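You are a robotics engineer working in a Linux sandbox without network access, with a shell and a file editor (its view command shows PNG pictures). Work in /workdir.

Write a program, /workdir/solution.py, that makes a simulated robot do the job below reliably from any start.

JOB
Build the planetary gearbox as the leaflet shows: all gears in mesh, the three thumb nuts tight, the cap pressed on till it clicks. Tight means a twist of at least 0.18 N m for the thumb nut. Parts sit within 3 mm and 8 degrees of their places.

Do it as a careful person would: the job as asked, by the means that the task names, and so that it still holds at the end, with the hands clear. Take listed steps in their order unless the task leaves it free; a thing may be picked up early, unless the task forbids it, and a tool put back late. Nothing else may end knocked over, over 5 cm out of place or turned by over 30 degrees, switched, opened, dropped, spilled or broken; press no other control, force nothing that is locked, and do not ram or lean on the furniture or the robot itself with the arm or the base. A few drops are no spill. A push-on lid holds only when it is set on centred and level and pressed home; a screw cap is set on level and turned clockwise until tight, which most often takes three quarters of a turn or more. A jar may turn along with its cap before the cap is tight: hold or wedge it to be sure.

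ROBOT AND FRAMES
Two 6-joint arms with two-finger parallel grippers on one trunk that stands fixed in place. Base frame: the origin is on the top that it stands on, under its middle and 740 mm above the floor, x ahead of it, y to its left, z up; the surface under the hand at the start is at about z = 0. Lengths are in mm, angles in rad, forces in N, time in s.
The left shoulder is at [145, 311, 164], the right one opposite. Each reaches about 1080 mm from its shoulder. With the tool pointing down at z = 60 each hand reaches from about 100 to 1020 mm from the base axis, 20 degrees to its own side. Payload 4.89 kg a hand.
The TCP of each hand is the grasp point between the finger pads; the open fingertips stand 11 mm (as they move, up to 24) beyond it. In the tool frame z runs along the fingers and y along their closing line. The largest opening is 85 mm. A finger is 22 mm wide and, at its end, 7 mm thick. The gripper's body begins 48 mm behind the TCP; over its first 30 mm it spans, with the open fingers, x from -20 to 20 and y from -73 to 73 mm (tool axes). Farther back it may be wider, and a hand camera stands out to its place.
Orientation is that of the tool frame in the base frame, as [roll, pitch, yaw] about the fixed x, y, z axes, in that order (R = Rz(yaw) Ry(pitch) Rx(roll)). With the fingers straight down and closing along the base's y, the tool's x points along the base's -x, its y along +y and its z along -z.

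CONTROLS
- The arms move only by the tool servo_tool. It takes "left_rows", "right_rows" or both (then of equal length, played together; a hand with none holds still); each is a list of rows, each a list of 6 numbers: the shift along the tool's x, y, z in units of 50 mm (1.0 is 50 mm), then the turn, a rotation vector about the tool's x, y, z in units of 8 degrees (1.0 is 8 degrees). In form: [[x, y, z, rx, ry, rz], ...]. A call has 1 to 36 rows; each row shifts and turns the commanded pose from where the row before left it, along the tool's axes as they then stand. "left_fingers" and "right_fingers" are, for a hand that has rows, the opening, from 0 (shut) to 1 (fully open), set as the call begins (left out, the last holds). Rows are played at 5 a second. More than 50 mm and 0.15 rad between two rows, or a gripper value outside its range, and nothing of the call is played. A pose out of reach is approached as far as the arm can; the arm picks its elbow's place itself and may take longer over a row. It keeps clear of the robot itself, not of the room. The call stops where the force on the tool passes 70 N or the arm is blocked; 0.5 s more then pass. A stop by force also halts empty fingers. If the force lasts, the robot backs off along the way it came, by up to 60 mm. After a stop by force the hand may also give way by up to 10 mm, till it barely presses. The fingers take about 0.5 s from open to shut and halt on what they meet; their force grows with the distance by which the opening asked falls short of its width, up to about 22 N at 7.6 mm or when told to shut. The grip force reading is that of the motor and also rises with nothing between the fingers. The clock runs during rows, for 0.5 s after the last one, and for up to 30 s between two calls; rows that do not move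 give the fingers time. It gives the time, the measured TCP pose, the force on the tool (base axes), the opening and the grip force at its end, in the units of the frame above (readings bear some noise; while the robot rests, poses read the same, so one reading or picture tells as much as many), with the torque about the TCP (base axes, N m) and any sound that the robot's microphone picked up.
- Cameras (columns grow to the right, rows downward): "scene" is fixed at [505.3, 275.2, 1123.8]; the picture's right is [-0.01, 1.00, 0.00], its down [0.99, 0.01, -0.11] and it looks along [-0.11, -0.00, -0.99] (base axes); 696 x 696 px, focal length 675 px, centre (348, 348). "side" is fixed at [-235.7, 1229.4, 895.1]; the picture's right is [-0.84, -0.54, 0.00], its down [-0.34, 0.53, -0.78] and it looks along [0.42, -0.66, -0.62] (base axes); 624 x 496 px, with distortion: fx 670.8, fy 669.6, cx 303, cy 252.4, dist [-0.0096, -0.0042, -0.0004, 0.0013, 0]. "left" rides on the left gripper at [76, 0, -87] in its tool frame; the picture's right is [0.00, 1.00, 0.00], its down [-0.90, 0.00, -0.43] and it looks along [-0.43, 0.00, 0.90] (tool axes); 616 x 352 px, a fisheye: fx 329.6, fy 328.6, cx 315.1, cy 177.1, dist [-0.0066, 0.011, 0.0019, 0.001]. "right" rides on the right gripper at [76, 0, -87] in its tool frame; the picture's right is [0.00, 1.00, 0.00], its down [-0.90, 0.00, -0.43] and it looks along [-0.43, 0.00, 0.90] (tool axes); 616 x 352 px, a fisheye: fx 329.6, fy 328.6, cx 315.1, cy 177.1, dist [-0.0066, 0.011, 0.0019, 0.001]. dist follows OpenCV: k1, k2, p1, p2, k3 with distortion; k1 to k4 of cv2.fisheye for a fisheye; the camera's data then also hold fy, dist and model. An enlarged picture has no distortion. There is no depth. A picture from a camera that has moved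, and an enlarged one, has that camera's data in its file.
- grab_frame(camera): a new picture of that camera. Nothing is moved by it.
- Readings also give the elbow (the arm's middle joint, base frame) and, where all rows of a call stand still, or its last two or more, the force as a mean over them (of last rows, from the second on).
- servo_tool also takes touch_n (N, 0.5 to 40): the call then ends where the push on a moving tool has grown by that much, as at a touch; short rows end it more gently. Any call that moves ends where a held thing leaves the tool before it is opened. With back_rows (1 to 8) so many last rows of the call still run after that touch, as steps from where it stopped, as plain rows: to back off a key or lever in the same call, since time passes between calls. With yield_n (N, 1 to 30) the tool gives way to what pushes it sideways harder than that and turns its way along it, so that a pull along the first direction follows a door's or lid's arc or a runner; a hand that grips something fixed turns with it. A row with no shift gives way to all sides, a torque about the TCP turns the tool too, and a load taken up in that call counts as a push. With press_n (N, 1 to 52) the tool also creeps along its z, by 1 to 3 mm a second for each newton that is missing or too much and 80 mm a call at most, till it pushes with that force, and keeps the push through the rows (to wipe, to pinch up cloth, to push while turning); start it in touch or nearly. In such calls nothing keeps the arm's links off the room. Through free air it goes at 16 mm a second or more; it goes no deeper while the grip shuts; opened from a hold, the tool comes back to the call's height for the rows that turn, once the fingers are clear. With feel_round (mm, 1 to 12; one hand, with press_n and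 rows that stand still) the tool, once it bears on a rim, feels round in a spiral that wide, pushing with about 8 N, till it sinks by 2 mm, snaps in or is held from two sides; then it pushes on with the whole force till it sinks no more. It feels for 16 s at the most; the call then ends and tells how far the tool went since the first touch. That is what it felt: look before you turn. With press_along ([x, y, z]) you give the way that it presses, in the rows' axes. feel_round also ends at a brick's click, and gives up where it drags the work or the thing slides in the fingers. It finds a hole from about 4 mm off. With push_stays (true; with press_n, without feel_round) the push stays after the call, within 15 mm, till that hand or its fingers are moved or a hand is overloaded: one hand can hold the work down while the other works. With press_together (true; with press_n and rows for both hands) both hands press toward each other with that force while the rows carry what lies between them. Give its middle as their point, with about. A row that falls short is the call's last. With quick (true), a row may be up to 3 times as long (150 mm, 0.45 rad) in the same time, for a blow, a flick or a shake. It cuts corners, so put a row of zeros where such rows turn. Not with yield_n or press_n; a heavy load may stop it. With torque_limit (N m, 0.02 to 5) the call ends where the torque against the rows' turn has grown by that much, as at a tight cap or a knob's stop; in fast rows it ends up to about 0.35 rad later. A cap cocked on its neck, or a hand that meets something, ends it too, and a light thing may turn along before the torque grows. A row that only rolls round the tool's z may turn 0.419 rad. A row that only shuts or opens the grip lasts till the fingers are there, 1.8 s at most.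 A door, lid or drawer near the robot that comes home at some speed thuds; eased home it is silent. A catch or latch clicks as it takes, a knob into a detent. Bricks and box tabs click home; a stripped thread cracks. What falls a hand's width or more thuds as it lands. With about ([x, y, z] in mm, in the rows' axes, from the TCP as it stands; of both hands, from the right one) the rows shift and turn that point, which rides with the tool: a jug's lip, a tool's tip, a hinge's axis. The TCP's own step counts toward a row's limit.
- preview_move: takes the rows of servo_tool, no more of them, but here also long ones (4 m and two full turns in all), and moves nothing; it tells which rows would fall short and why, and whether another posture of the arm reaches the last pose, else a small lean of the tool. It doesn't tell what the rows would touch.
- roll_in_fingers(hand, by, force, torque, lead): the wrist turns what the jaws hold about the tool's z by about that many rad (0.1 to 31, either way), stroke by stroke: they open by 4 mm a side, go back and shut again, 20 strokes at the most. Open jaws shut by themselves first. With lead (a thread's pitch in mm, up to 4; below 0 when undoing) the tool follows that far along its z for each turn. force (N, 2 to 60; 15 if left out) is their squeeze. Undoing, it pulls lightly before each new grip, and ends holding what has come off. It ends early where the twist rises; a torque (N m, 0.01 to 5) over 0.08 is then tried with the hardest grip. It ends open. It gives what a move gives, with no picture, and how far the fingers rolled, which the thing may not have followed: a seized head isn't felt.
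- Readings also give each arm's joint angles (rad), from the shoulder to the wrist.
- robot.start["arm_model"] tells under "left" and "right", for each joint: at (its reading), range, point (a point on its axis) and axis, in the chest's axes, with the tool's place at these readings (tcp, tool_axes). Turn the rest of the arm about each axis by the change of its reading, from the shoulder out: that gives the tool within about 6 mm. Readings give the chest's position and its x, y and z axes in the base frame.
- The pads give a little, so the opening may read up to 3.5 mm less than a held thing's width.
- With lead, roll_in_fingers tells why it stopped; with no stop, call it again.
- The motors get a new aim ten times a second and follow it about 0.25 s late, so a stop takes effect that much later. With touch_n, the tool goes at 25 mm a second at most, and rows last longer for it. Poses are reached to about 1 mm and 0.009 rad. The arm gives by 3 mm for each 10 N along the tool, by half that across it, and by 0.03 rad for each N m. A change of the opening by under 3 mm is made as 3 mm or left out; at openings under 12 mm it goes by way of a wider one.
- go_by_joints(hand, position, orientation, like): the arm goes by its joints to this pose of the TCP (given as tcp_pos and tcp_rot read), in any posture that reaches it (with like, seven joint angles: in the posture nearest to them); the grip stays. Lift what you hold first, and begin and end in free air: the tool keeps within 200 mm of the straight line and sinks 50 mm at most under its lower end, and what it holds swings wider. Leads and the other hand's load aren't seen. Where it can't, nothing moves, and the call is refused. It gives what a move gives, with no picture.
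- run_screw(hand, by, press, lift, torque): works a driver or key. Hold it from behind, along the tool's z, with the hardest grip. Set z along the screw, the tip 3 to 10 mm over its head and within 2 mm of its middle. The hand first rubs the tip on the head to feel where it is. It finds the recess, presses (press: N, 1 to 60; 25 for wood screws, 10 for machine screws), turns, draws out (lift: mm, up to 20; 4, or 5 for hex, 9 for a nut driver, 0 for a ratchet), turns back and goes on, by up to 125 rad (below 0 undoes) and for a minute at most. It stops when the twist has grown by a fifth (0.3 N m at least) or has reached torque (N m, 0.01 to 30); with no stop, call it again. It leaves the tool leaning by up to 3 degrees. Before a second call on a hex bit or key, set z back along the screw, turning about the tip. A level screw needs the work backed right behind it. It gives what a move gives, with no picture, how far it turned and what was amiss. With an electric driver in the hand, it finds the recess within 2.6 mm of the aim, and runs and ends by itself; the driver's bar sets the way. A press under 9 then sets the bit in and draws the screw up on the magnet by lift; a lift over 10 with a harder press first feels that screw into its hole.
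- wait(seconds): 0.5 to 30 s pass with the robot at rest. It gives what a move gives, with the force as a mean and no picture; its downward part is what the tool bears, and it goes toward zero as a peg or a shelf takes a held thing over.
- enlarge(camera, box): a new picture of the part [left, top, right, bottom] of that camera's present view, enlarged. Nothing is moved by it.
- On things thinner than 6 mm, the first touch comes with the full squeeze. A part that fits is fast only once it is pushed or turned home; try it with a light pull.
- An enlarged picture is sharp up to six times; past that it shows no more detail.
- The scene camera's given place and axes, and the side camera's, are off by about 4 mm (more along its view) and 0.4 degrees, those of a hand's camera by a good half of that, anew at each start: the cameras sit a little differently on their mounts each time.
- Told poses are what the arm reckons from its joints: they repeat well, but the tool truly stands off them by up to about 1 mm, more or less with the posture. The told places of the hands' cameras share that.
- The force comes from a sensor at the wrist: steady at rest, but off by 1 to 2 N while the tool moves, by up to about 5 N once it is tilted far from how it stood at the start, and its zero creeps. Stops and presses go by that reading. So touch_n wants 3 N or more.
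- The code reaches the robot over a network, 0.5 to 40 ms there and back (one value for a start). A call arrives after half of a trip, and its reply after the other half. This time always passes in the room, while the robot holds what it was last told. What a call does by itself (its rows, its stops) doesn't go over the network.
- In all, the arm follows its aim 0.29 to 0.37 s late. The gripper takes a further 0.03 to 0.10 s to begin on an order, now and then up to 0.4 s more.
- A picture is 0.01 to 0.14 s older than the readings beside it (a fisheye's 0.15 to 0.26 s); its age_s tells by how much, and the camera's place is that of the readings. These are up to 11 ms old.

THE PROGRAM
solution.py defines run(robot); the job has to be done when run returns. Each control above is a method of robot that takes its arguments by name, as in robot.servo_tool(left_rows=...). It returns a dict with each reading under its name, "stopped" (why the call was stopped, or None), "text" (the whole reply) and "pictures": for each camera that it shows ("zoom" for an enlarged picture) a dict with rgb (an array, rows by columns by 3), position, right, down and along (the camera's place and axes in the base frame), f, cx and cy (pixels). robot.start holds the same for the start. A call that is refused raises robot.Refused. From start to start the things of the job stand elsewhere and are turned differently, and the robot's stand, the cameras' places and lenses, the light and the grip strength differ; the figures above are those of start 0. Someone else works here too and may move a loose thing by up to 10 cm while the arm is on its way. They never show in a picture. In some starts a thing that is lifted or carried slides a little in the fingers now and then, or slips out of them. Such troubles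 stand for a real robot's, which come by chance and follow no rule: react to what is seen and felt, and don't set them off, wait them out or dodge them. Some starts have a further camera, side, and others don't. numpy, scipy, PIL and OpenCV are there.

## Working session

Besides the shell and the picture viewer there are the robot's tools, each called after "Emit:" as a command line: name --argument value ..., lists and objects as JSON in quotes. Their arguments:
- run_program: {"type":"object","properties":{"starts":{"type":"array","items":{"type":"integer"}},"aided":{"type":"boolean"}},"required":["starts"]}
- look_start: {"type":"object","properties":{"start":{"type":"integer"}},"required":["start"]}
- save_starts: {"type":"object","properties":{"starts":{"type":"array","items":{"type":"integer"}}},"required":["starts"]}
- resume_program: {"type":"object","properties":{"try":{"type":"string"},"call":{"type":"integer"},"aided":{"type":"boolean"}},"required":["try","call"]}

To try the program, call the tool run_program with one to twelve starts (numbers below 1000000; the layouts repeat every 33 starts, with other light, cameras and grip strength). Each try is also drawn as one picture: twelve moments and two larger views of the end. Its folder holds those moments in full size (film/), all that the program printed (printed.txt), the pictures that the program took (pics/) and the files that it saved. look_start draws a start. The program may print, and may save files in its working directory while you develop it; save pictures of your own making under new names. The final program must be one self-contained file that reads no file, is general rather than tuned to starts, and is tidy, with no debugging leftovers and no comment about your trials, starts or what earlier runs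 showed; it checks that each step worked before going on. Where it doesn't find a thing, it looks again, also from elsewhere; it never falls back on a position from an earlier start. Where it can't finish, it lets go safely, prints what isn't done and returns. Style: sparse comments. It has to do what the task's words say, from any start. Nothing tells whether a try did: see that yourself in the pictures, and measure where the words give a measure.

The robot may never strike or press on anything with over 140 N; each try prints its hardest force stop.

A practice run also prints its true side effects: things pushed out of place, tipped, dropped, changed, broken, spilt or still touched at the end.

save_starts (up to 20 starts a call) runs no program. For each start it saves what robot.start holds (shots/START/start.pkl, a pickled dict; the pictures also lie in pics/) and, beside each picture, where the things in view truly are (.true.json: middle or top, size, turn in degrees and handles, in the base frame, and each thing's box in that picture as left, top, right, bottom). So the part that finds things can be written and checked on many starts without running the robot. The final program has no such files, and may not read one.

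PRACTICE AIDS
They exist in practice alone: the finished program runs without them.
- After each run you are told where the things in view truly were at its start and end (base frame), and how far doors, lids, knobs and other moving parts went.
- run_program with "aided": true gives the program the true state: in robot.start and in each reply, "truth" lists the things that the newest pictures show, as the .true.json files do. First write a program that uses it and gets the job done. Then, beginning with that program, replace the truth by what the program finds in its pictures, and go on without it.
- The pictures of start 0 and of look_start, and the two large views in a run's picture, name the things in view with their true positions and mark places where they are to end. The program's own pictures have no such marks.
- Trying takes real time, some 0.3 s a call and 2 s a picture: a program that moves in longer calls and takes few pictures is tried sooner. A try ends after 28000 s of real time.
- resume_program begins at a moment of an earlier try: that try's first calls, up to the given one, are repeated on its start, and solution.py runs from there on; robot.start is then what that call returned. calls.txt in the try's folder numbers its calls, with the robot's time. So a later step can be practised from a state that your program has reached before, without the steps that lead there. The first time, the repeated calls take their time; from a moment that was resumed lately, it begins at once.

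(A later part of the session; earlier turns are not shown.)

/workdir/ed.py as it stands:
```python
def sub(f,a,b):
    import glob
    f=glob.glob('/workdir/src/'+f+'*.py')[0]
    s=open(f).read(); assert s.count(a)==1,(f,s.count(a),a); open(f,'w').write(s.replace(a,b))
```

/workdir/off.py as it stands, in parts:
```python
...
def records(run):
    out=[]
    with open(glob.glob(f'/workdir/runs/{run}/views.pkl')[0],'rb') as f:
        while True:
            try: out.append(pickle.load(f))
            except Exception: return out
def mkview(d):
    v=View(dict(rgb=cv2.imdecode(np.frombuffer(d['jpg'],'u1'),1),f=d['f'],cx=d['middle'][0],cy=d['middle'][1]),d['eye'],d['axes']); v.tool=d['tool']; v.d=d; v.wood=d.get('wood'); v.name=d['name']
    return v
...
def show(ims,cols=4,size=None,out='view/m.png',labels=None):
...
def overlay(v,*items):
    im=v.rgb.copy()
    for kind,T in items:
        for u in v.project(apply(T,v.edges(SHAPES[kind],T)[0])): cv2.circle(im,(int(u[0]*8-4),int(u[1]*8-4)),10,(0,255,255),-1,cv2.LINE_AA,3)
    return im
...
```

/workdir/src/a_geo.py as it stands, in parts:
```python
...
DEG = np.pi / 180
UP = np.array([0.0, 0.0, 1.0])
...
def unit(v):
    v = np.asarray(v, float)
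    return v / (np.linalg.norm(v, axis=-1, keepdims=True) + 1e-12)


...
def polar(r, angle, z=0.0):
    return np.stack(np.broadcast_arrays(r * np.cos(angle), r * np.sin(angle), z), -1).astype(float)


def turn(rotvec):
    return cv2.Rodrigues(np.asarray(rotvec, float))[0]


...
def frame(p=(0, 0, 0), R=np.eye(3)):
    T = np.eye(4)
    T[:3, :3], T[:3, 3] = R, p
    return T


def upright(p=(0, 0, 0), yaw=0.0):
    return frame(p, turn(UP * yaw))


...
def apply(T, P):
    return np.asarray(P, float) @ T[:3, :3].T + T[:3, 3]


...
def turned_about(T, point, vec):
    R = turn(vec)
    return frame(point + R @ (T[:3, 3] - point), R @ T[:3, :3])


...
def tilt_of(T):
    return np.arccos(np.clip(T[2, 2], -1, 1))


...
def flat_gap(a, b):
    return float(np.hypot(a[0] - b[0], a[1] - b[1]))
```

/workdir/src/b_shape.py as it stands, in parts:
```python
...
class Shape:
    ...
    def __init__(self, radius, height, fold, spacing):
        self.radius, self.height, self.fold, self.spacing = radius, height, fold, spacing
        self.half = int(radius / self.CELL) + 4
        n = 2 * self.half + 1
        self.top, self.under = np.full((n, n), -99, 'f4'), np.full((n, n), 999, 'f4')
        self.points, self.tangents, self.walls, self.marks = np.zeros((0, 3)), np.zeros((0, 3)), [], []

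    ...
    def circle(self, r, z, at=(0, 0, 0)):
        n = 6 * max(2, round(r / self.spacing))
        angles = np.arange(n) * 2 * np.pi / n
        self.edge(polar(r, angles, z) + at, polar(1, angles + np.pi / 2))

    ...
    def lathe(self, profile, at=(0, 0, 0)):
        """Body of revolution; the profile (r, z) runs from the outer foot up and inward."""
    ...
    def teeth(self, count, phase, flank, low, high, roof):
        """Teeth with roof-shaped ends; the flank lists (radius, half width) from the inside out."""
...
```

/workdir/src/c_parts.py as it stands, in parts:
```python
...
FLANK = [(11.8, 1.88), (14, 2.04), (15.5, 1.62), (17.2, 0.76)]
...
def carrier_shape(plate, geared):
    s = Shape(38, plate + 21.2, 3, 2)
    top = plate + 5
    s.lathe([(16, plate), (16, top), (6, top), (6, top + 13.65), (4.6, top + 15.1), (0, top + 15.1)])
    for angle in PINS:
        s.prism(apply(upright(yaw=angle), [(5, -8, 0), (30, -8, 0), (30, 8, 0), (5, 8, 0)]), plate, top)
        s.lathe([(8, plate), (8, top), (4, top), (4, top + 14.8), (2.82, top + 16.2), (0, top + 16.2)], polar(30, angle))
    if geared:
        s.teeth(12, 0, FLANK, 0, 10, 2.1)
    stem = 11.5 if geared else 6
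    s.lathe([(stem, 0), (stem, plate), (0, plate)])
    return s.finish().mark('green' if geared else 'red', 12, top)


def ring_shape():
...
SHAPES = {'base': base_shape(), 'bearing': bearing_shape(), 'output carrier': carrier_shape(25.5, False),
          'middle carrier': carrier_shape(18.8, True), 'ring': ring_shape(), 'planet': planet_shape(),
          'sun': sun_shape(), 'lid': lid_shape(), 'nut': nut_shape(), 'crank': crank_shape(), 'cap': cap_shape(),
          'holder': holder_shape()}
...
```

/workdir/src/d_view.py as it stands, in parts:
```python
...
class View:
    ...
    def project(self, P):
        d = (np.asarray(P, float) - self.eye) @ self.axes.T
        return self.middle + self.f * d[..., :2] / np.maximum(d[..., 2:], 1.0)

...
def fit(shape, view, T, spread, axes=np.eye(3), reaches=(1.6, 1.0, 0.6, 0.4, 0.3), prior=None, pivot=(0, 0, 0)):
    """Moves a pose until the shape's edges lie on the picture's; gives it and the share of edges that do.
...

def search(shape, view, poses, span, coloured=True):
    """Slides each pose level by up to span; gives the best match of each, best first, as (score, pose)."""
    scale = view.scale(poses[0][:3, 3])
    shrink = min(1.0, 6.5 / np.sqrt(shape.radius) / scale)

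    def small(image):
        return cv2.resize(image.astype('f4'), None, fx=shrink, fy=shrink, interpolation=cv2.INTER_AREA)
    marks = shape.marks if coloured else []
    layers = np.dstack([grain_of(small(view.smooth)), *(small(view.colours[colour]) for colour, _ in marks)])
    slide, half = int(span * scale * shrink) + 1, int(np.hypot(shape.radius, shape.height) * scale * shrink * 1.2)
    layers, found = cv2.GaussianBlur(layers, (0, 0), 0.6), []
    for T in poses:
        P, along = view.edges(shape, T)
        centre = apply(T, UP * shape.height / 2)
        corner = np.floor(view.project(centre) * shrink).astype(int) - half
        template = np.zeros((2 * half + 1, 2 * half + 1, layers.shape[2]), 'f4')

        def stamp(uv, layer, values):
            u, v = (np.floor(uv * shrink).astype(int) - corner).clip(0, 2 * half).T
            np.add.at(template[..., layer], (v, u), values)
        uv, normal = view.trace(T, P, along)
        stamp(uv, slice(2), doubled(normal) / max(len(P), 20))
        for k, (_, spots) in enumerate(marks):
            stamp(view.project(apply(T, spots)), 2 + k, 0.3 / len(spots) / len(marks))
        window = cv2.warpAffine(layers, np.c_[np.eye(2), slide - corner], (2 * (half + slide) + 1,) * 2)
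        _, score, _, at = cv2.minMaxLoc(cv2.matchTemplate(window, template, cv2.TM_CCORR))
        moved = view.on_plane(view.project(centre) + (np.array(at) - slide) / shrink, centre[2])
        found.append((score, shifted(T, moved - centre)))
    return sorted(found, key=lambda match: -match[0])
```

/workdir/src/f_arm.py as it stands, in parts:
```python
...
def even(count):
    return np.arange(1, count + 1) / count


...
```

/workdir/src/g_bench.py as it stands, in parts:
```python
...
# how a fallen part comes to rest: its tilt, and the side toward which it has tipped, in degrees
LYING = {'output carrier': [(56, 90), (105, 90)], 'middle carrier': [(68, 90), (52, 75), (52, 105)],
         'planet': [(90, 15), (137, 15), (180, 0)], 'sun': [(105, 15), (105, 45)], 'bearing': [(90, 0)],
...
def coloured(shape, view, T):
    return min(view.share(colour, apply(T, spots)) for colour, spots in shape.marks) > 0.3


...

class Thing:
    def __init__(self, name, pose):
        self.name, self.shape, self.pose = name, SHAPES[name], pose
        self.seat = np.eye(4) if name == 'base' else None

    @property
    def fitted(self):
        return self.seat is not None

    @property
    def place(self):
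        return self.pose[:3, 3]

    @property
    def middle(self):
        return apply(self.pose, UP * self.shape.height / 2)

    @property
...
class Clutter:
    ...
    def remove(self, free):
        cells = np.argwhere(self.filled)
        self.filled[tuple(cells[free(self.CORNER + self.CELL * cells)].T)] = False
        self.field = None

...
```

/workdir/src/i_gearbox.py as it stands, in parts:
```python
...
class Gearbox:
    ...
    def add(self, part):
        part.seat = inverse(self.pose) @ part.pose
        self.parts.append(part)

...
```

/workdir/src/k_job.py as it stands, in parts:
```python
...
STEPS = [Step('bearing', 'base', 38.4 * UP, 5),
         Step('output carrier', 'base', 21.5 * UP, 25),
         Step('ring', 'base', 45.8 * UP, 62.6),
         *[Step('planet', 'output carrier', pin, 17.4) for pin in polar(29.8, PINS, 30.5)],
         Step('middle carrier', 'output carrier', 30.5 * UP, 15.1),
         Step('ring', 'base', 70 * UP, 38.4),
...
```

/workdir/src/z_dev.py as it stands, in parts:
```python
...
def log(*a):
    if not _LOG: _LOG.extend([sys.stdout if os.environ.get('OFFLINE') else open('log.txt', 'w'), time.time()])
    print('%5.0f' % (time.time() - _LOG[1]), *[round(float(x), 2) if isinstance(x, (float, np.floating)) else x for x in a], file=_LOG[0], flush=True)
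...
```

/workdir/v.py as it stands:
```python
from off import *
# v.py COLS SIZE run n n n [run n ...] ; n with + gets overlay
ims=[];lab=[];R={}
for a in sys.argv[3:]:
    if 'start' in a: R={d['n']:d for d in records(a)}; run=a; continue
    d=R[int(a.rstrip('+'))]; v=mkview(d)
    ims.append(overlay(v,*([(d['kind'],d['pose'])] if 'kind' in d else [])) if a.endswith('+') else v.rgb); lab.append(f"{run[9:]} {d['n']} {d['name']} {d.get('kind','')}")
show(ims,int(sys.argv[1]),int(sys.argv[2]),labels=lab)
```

View /workdir/view/m.png

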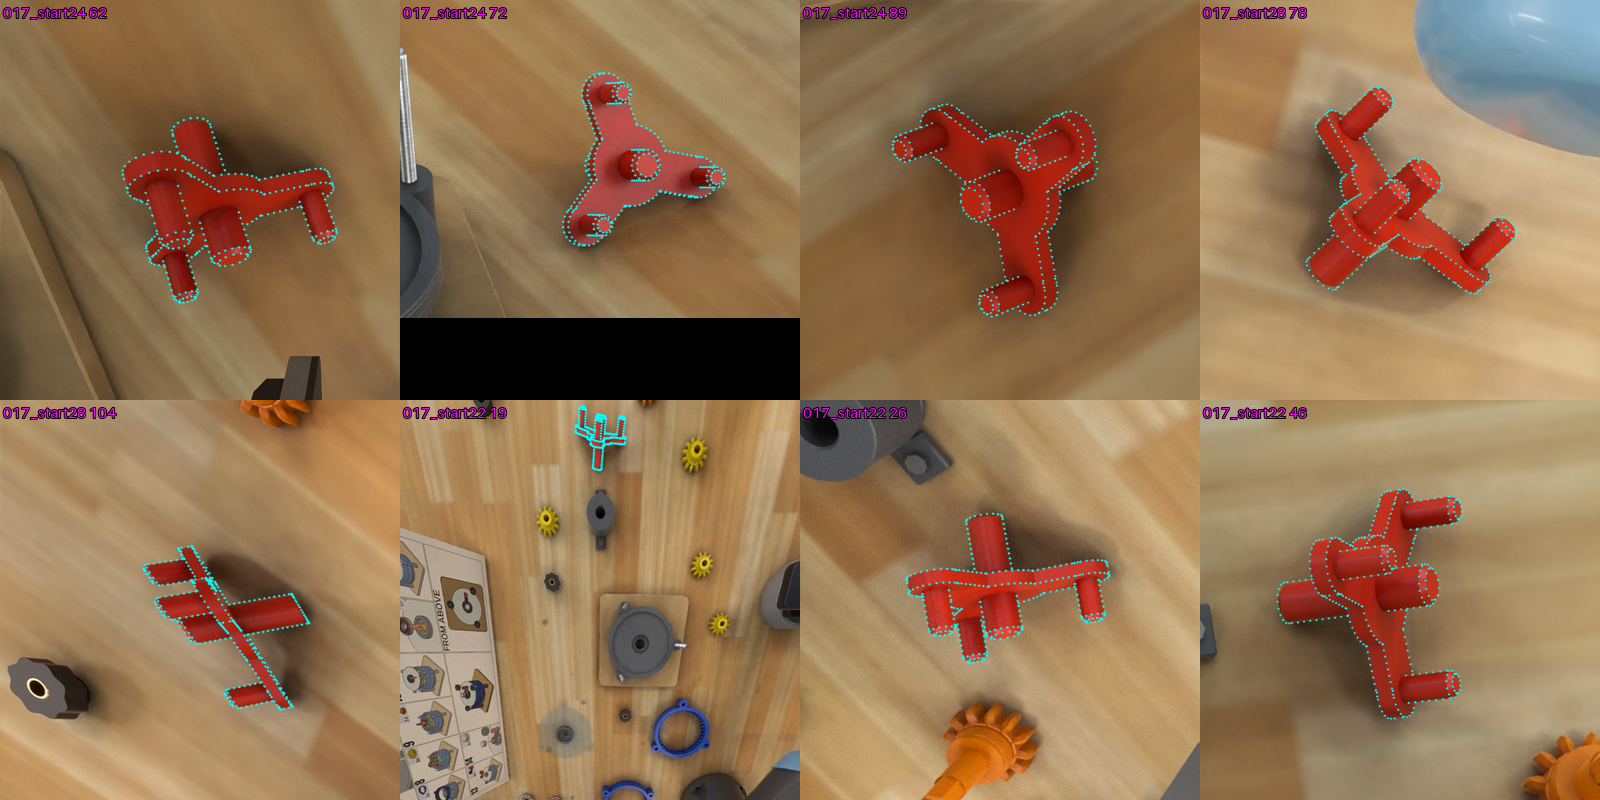

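```bash
cd /workdir && cat > t.py <<'E'
from ed import sub
sub('c_','''    if geared:
        s.teeth(12, 0, FLANK, 0, 10, 2.1)
    stem = 11.5 if geared else 6
    s.lathe([(stem, 0), (stem, plate), (0, plate)])
''','''    if geared:
        s.teeth(12, 0, FLANK, 0, 10, 2.1)
        s.lathe([(11.5, 0), (11.5, plate), (0, plate)])
    else:
        s.lathe([(6, 1.45), (6, plate), (0, plate)])
        s.circle(4.6, 0)
''')
sub('g_','[(56, 90), (105, 90)]','[(55, 90), (105, 90)]')
sub('d_','''def search(shape, view, poses, span, coloured=True):
    """Slides each pose level by up to span; gives the best match of each, best first, as (score, pose)."""
    scale = view.scale(poses[0][:3, 3])
    shrink = min(1.0, 6.5 / np.sqrt(shape.radius) / scale)
''','''def search(shape, view, poses, span, coloured=True, pixels_per_mm=None, taken=()):
    """Slides each pose level by up to span; gives the best match of each, best first, as (score, pose)."""
    scale = view.scale(poses[0][:3, 3])
    shrink = min(1.0, (pixels_per_mm or 6.5 / np.sqrt(shape.radius)) / scale)
''')
sub('d_','''        _, score, _, at = cv2.minMaxLoc(cv2.matchTemplate(window, template, cv2.TM_CCORR))
''','''        response = cv2.matchTemplate(window, template, cv2.TM_CCORR)
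        for point in taken:
            cv2.circle(response, np.rint((view.project(point) - view.project(centre)) * shrink + slide).astype(int), 4, -1, -1)
        _, score, _, at = cv2.minMaxLoc(response)
''')
sub('g_','''class Thing:''','''def recognise_anyhow(name, view, point, span, things):
    """The best pose of a part near the point that may lie on other things in any way, as (score, pose)."""
    shape, twins = SHAPES[name], [thing.middle for thing in things if thing.name == name]
    middle, poses, results = UP * shape.height / 2, [], [(0.0, None)]
    for tilt in np.arange(0, 0.9 if shape.radius > 60 else np.pi, 0.195):
        for side, spin in itertools.product(2 * np.pi * even(int(31 * np.sin(tilt)) + 1),
                                            np.arange(0, 2 * np.pi / (shape.fold or 99), 0.2)):
            poses.append(frame(point, turn(polar(tilt, side))) @ upright(-middle, spin))
    matches = search(shape, view, poses, span, pixels_per_mm=17 / shape.size, taken=twins)
    for _, T in matches[:150]:
        ray, centre = unit(point - view.eye), apply(T, middle)
        T = turned_about(T, centre, np.cross(ray, unit(centre - view.eye)))
        for reaches in (shape.size * np.array([0.15, 0.12, 0.1, 0.08]), (1.6, 1, 0.6, 0.4, 0.3)):
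            T, score = fit(shape, view, T, (8, 8, 30, 12, 12, 12), view.axes.T, reaches, pivot=middle)
        if all(np.linalg.norm(apply(T, middle) - twin) > shape.height * 0.7 for twin in twins):
            results.append((score * coloured(shape, view, T), T))
    return max(results, key=lambda result: result[0])


class Thing:''')
sub('g_','''    @property
    def size(self):
        return np.hypot(self.shape.radius, self.shape.height / 3)

''','')
sub('g_','self.name, self.shape, self.pose = name, SHAPES[name], pose','self.name, self.shape, self.size, self.pose = name, SHAPES[name], SHAPES[name].size, pose')
sub('b_','        self.half = int(radius / self.CELL) + 4','        self.size, self.half = np.hypot(radius, height / 3), int(radius / self.CELL) + 4')
E
python3 t.py; cat > t.py <<'E'
from off import *
ims=[];lab=[]
R=[d for d in records('017_start3') if d['name']=='gearbox']
done=set()
for d in R:
    th=[Thing(*t) for t in d['things']]
    on=[t for t in th if flat_gap(t.place,d['pose'][:3,3])<70 and 15<t.place[2]<130]
    k=len(on)
    if k in done or k not in (1,2,5,7,10,12,15,18,19): continue
    if any(t.place[2]>131 for t in th)==False and k<19: continue
    done.add(k); t=max((t for t in on if t.name==STEPS[k-1].name),key=lambda t:t.place[2]); th.remove(t)
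    v=mkview(d); t0=time.time(); p=d['pose'][:3,3]+[0,0,t.middle[2]+12]
    s,T=recognise_anyhow(t.name,v,p,70,th)
    print(k,t.name,round(s,2),T[:3,3]-t.place,round(tilt_of(T)/DEG,1),round(time.time()-t0,1))
    ims.append(overlay(v,(t.name,T))); lab.append(t.name)
show(ims,5,320,labels=lab)
E
python3 t.py
```

```text
2 output carrier 0.39 [ 7.13 -9.44 51.57] 151.5 20.7
7 middle carrier 0.28 [25.27 14.93 41.54] 114.8 23.5
10 planet 0.49 [-41.98  48.68  32.51] 90.6 7.0Traceback (most recent call last):
  File "/workdir/t.py", line 14, in <module>
    print(k,t.name,round(s,2),T[:3,3]-t.place,round(tilt_of(T)/DEG,1),round(time.time()-t0,1))
                              ~^^^^^^
TypeError: 'NoneType' object is not subscriptable
```

View /workdir/view/m.png

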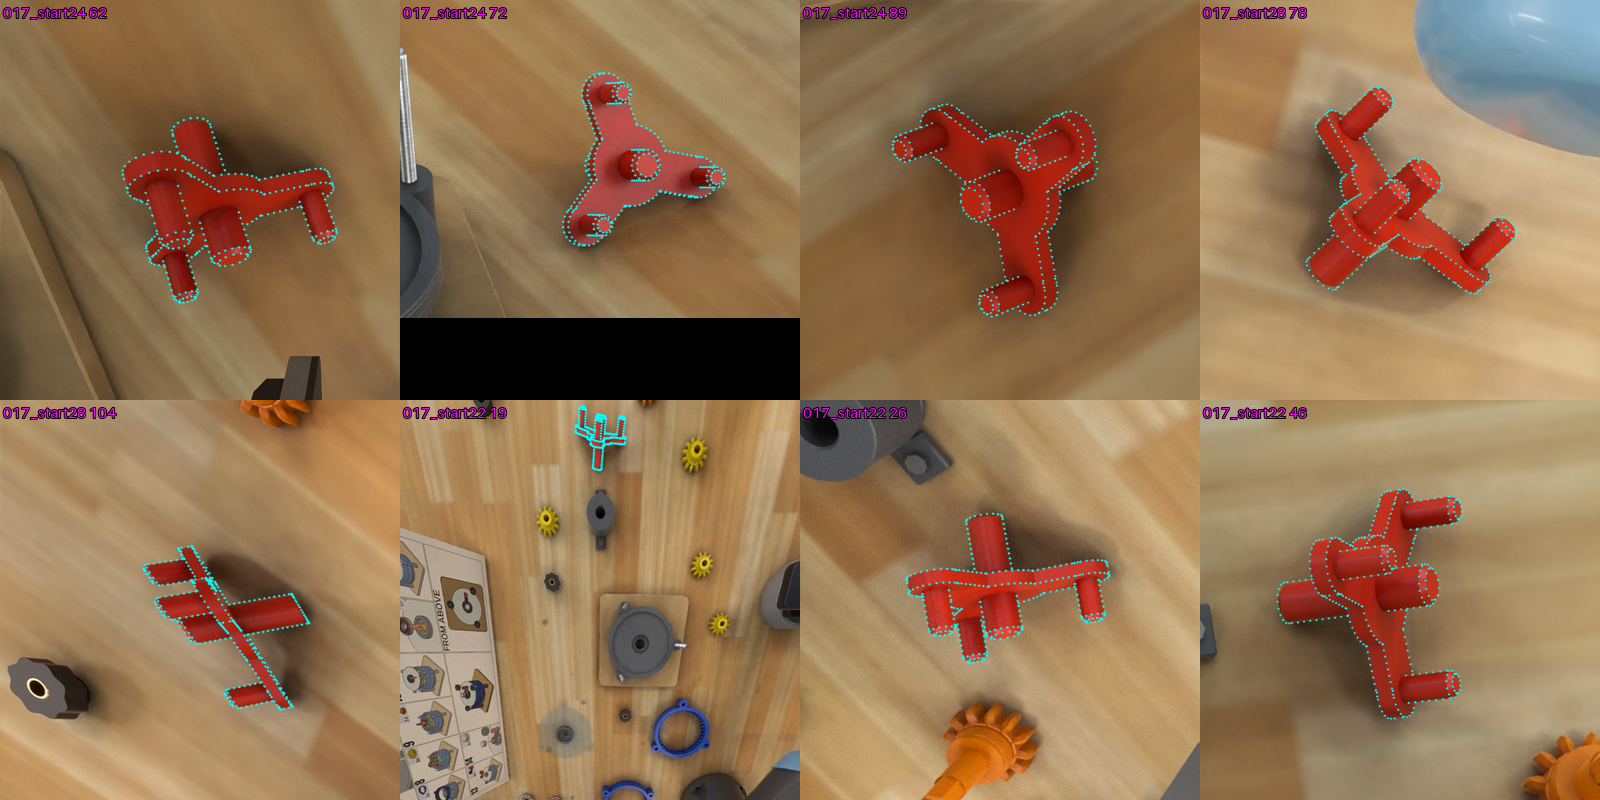

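```bash
cd /workdir && cat > st.py <<'E'
import re,glob,sys,collections,numpy as np
D=collections.defaultdict(list)
for r in sys.argv[1:]:
  for f in glob.glob(f'runs/{r}*/log.txt'):
    for l in open(f):
        m=re.search(r'=== STEP (\d+)',l)
        if m: step=int(m[1])
        m=re.search(r' (inspect|hold|locate) \d+ ([a-z ]+) ([\d.-]+) ([\d.-]*)',l)
        if m: D[m[1],m[2]].append(max(float(m[3]),float(m[4] or 0)))
        m=re.search(r' gearbox \d+ ([\d.-]+)',l)
        if m: D['gearbox','%02d'%step].append(float(m[1]))
for k in sorted(D): v=sorted(D[k]); print(k[0],k[1],len(v),v[:4],'med',np.median(v).round(2),end=' | ' if k[0]=='gearbox' else '\n')
E
python3 st.py 016 017
```

```text
gearbox 00 55 [0.82, 0.83, 0.83, 0.83] med 0.87 | gearbox 01 29 [0.82, 0.82, 0.83, 0.83] med 0.87 | gearbox 02 26 [0.74, 0.75, 0.75, 0.75] med 0.8 | gearbox 03 26 [0.72, 0.72, 0.72, 0.72] med 0.75 | gearbox 04 26 [0.69, 0.7, 0.71, 0.71] med 0.75 | gearbox 05 26 [0.68, 0.68, 0.71, 0.71] med 0.74 | gearbox 06 26 [0.69, 0.7, 0.71, 0.71] med 0.72 | gearbox 07 26 [0.59, 0.6, 0.61, 0.63] med 0.68 | gearbox 08 26 [0.54, 0.57, 0.57, 0.57] med 0.63 | gearbox 09 26 [0.58, 0.59, 0.59, 0.59] med 0.62 | gearbox 10 22 [0.57, 0.61, 0.61, 0.61] med 0.64 | gearbox 11 22 [0.61, 0.62, 0.62, 0.63] med 0.64 | gearbox 12 18 [0.66, 0.67, 0.68, 0.69] med 0.71 | gearbox 13 27 [0.73, 0.73, 0.74, 0.75] med 0.79 | gearbox 14 18 [0.71, 0.73, 0.75, 0.76] med 0.79 | gearbox 15 18 [0.72, 0.72, 0.76, 0.77] med 0.8 | gearbox 16 29 [0.02, 0.02, 0.05, 0.06] med 0.78 | gearbox 17 16 [0.79, 0.79, 0.79, 0.81] med 0.84 | gearbox 18 24 [0.77, 0.79, 0.79, 0.79] med 0.84 | hold bearing 71 [0.61, 0.74, 0.75, 0.77] med 0.84
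hold cap 16 [0.58, 0.6, 0.6, 0.6] med 0.64
hold crank 19 [0.5, 0.72, 0.74, 0.74] med 0.77
hold lid 21 [0.74, 0.75, 0.75, 0.75] med 0.77
hold middle carrier 26 [0.7, 0.7, 0.7, 0.7] med 0.76
hold nut 61 [0.03, 0.06, 0.26, 0.33] med 0.8
hold output carrier 29 [0.63, 0.76, 0.76, 0.77] med 0.79
hold planet 163 [0.34, 0.45, 0.51, 0.52] med 0.58
hold ring 62 [0.13, 0.14, 0.14, 0.14] med 0.73
hold sun 22 [0.49, 0.5, 0.51, 0.51] med 0.55
inspect bearing 54 [0.87, 0.88, 0.88, 0.88] med 0.93
inspect cap 16 [0.84, 0.84, 0.85, 0.86] med 0.89
inspect crank 8 [0.5, 0.5, 0.58, 0.58] med 0.66
inspect lid 9 [0.81, 0.81, 0.82, 0.82] med 0.83
inspect middle carrier 13 [0.77, 0.77, 0.78, 0.78] med 0.8
inspect nut 26 [0.36, 0.85, 0.89, 0.89] med 0.92
inspect output carrier 14 [0.79, 0.81, 0.82, 0.82] med 0.83
inspect planet 76 [0.12, 0.63, 0.68, 0.7] med 0.76
inspect ring 26 [0.69, 0.7, 0.71, 0.72] med 0.74
inspect sun 11 [0.35, 0.53, 0.55, 0.55] med 0.57
locate bearing 93 [0.04, 0.09, 0.72, 0.75] med 0.89
locate cap 16 [0.81, 0.84, 0.84, 0.84] med 0.89
locate crank 26 [0.39, 0.41, 0.42, 0.81] med 0.85
locate lid 25 [0.71, 0.71, 0.79, 0.81] med 0.84
locate middle carrier 26 [0.78, 0.78, 0.79, 0.79] med 0.81
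locate nut 58 [0.87, 0.89, 0.9, 0.9] med 0.92
locate output carrier 30 [0.13, 0.8, 0.81, 0.82] med 0.84
locate planet 176 [0.06, 0.63, 0.64, 0.66] med 0.75
locate ring 61 [0.1, 0.73, 0.73, 0.74] med 0.77
locate sun 22 [0.62, 0.62, 0.63, 0.63] med 0.66
```

```bash
cd /workdir && grep -E 'inspect [0-9]+ (nut 0\.36|planet 0\.12|sun 0\.35|crank 0\.5 )|hold [0-9]+ (planet [0-9.]+ 0\.(34|45)|crank [0-9.]+ 0\.5 )|locate [0-9]+ crank 0\.[34]' runs/01[67]*/log.txt | sed 's/  */ /g; s/runs.//; s/.log.txt//' | cut -c1-170
```

```text
016_start11: 1189 hold 132 planet 0.45 0.45 [-0.19 0.02 0.02 0.15 -0.43 -0.07] [-0.14 0. -0.07 0.36 -0.5 0.02]
016_start12: 1293 inspect 159 sun 0.35 [ 0.04 0.46 -0.82] [ 0.28 -0.11 0.12]
016_start12: 2402 locate 205 crank 0.41 0.42 moved [0.3 1.49 0.67] free z -0.44 tilt 0.3 [ 238.57 -419.39 0.01] 95.27
016_start12: 2408 locate 206 crank 0.4 0.41 moved [-0.02 0.19 -0.06] free z 0.05 tilt 0.24 [ 238.55 -419.2 -0.04] 95.21
016_start12: 2434 locate 209 crank 0.39 0.38 moved [-0.31 0.21 -0.37] free z -0.9 tilt 0.42 [ 238.24 -418.99 -0.41] 94.77
016_start3: 1142 hold 127 planet 0.34 0.34 [-0.25 -0.02 0.08 0.03 -0.42 -0.18] [-0.3 -0.04 0.17 0.36 -0.41 0.02]
016_start3: 1189 inspect 130 planet 0.12 [-0.22 0.21 -0.21] [-0.65 0.21 -0.35]
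017_start0: 2869 inspect 204 nut 0.36 [-0.58 0.53 0.21] [-0.41 -0.62 7.18]
017_start0: 2970 inspect 212 crank 0.5 [-0.13 -0. 1.41] [ 1.38 -0.93 0.47]
017_start3: 2401 hold 209 crank 0.38 0.5 [ 0.06 -0. -0.35 -0.08 -0.41 0.48] [ 0.49 2.82 0.46 0.05 -0.28 1.07]
017_start3: 2434 inspect 212 crank 0.5 [ 0.23 -0.12 1.27] [-1.31 -0.06 -0.97]
```

```bash
cd /workdir && python3 v.py 4 400 016_start12 159+ 205+ 016_start3 127+ 130+ 017_start0 204+ 212+ 017_start3 209+ 212+; for a in "016_start12 159" "016_start3 130" "017_start0 204"; do set -- $a; grep -B3 "inspect $2 " runs/$1/log.txt | sed 's/  */ /g' | cut -c1-150; done
```

```text
 1287 play left 4 {'left_fingers': 0.21294117647058824} [236.3 176.9 122.4] err [-0.17 -0.46 0.59] F [-0.2 0.3 -0.7] w 18.1 
 1289 play left 7 {} [235.9 177.1 171.9] err [-0.55 -0.2 0.02] F [-0.2 0.4 -1.2] w 18.1 
 1291 gearbox 158 0.63 [236.68 177.03 -0.04] -88.09 moved [ 0.01 0.01 -0.12]
 1293 inspect 159 sun 0.35 [ 0.04 0.46 -0.82] [ 0.28 -0.11 0.12]
 1183 play right 4 {'right_fingers': 0.2647058823529412} [428.8 10.4 110.5] err [-0.97 0.25 0.52] F [-0.3 -0.7 -0.4] w 22.7 
 1185 play right 8 {} [429. 10.4 160.3] err [-0.44 0.17 0.14] F [-0.4 -0.1 -0.2] w 22.7 
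 1187 gearbox 129 0.66 [412.06 -10.61 -0.44] 22.33 moved [ 0.23 1.97 -0.08]
 1189 inspect 130 planet 0.12 [-0.22 0.21 -0.21] [-0.65 0.21 -0.35]
 2859 play left 4 {'left_fingers': 0.3635294117647059} [266.6 230.5 130.1] err [0. 0. 0.] F [-0.2 0.1 0.5] w 30.8 
 2863 play left 8 {} [266.6 230.6 180.2] err [0. 0.1 0.1] F [-0.4 0.2 0.2] w 30.8 
 2866 gearbox 203 0.91 [301.89 278.74 -0. ] -94.03 moved [-0.9 -0.34 0.19]
 2869 inspect 204 nut 0.36 [-0.58 0.53 0.21] [-0.41 -0.62 7.18]
```

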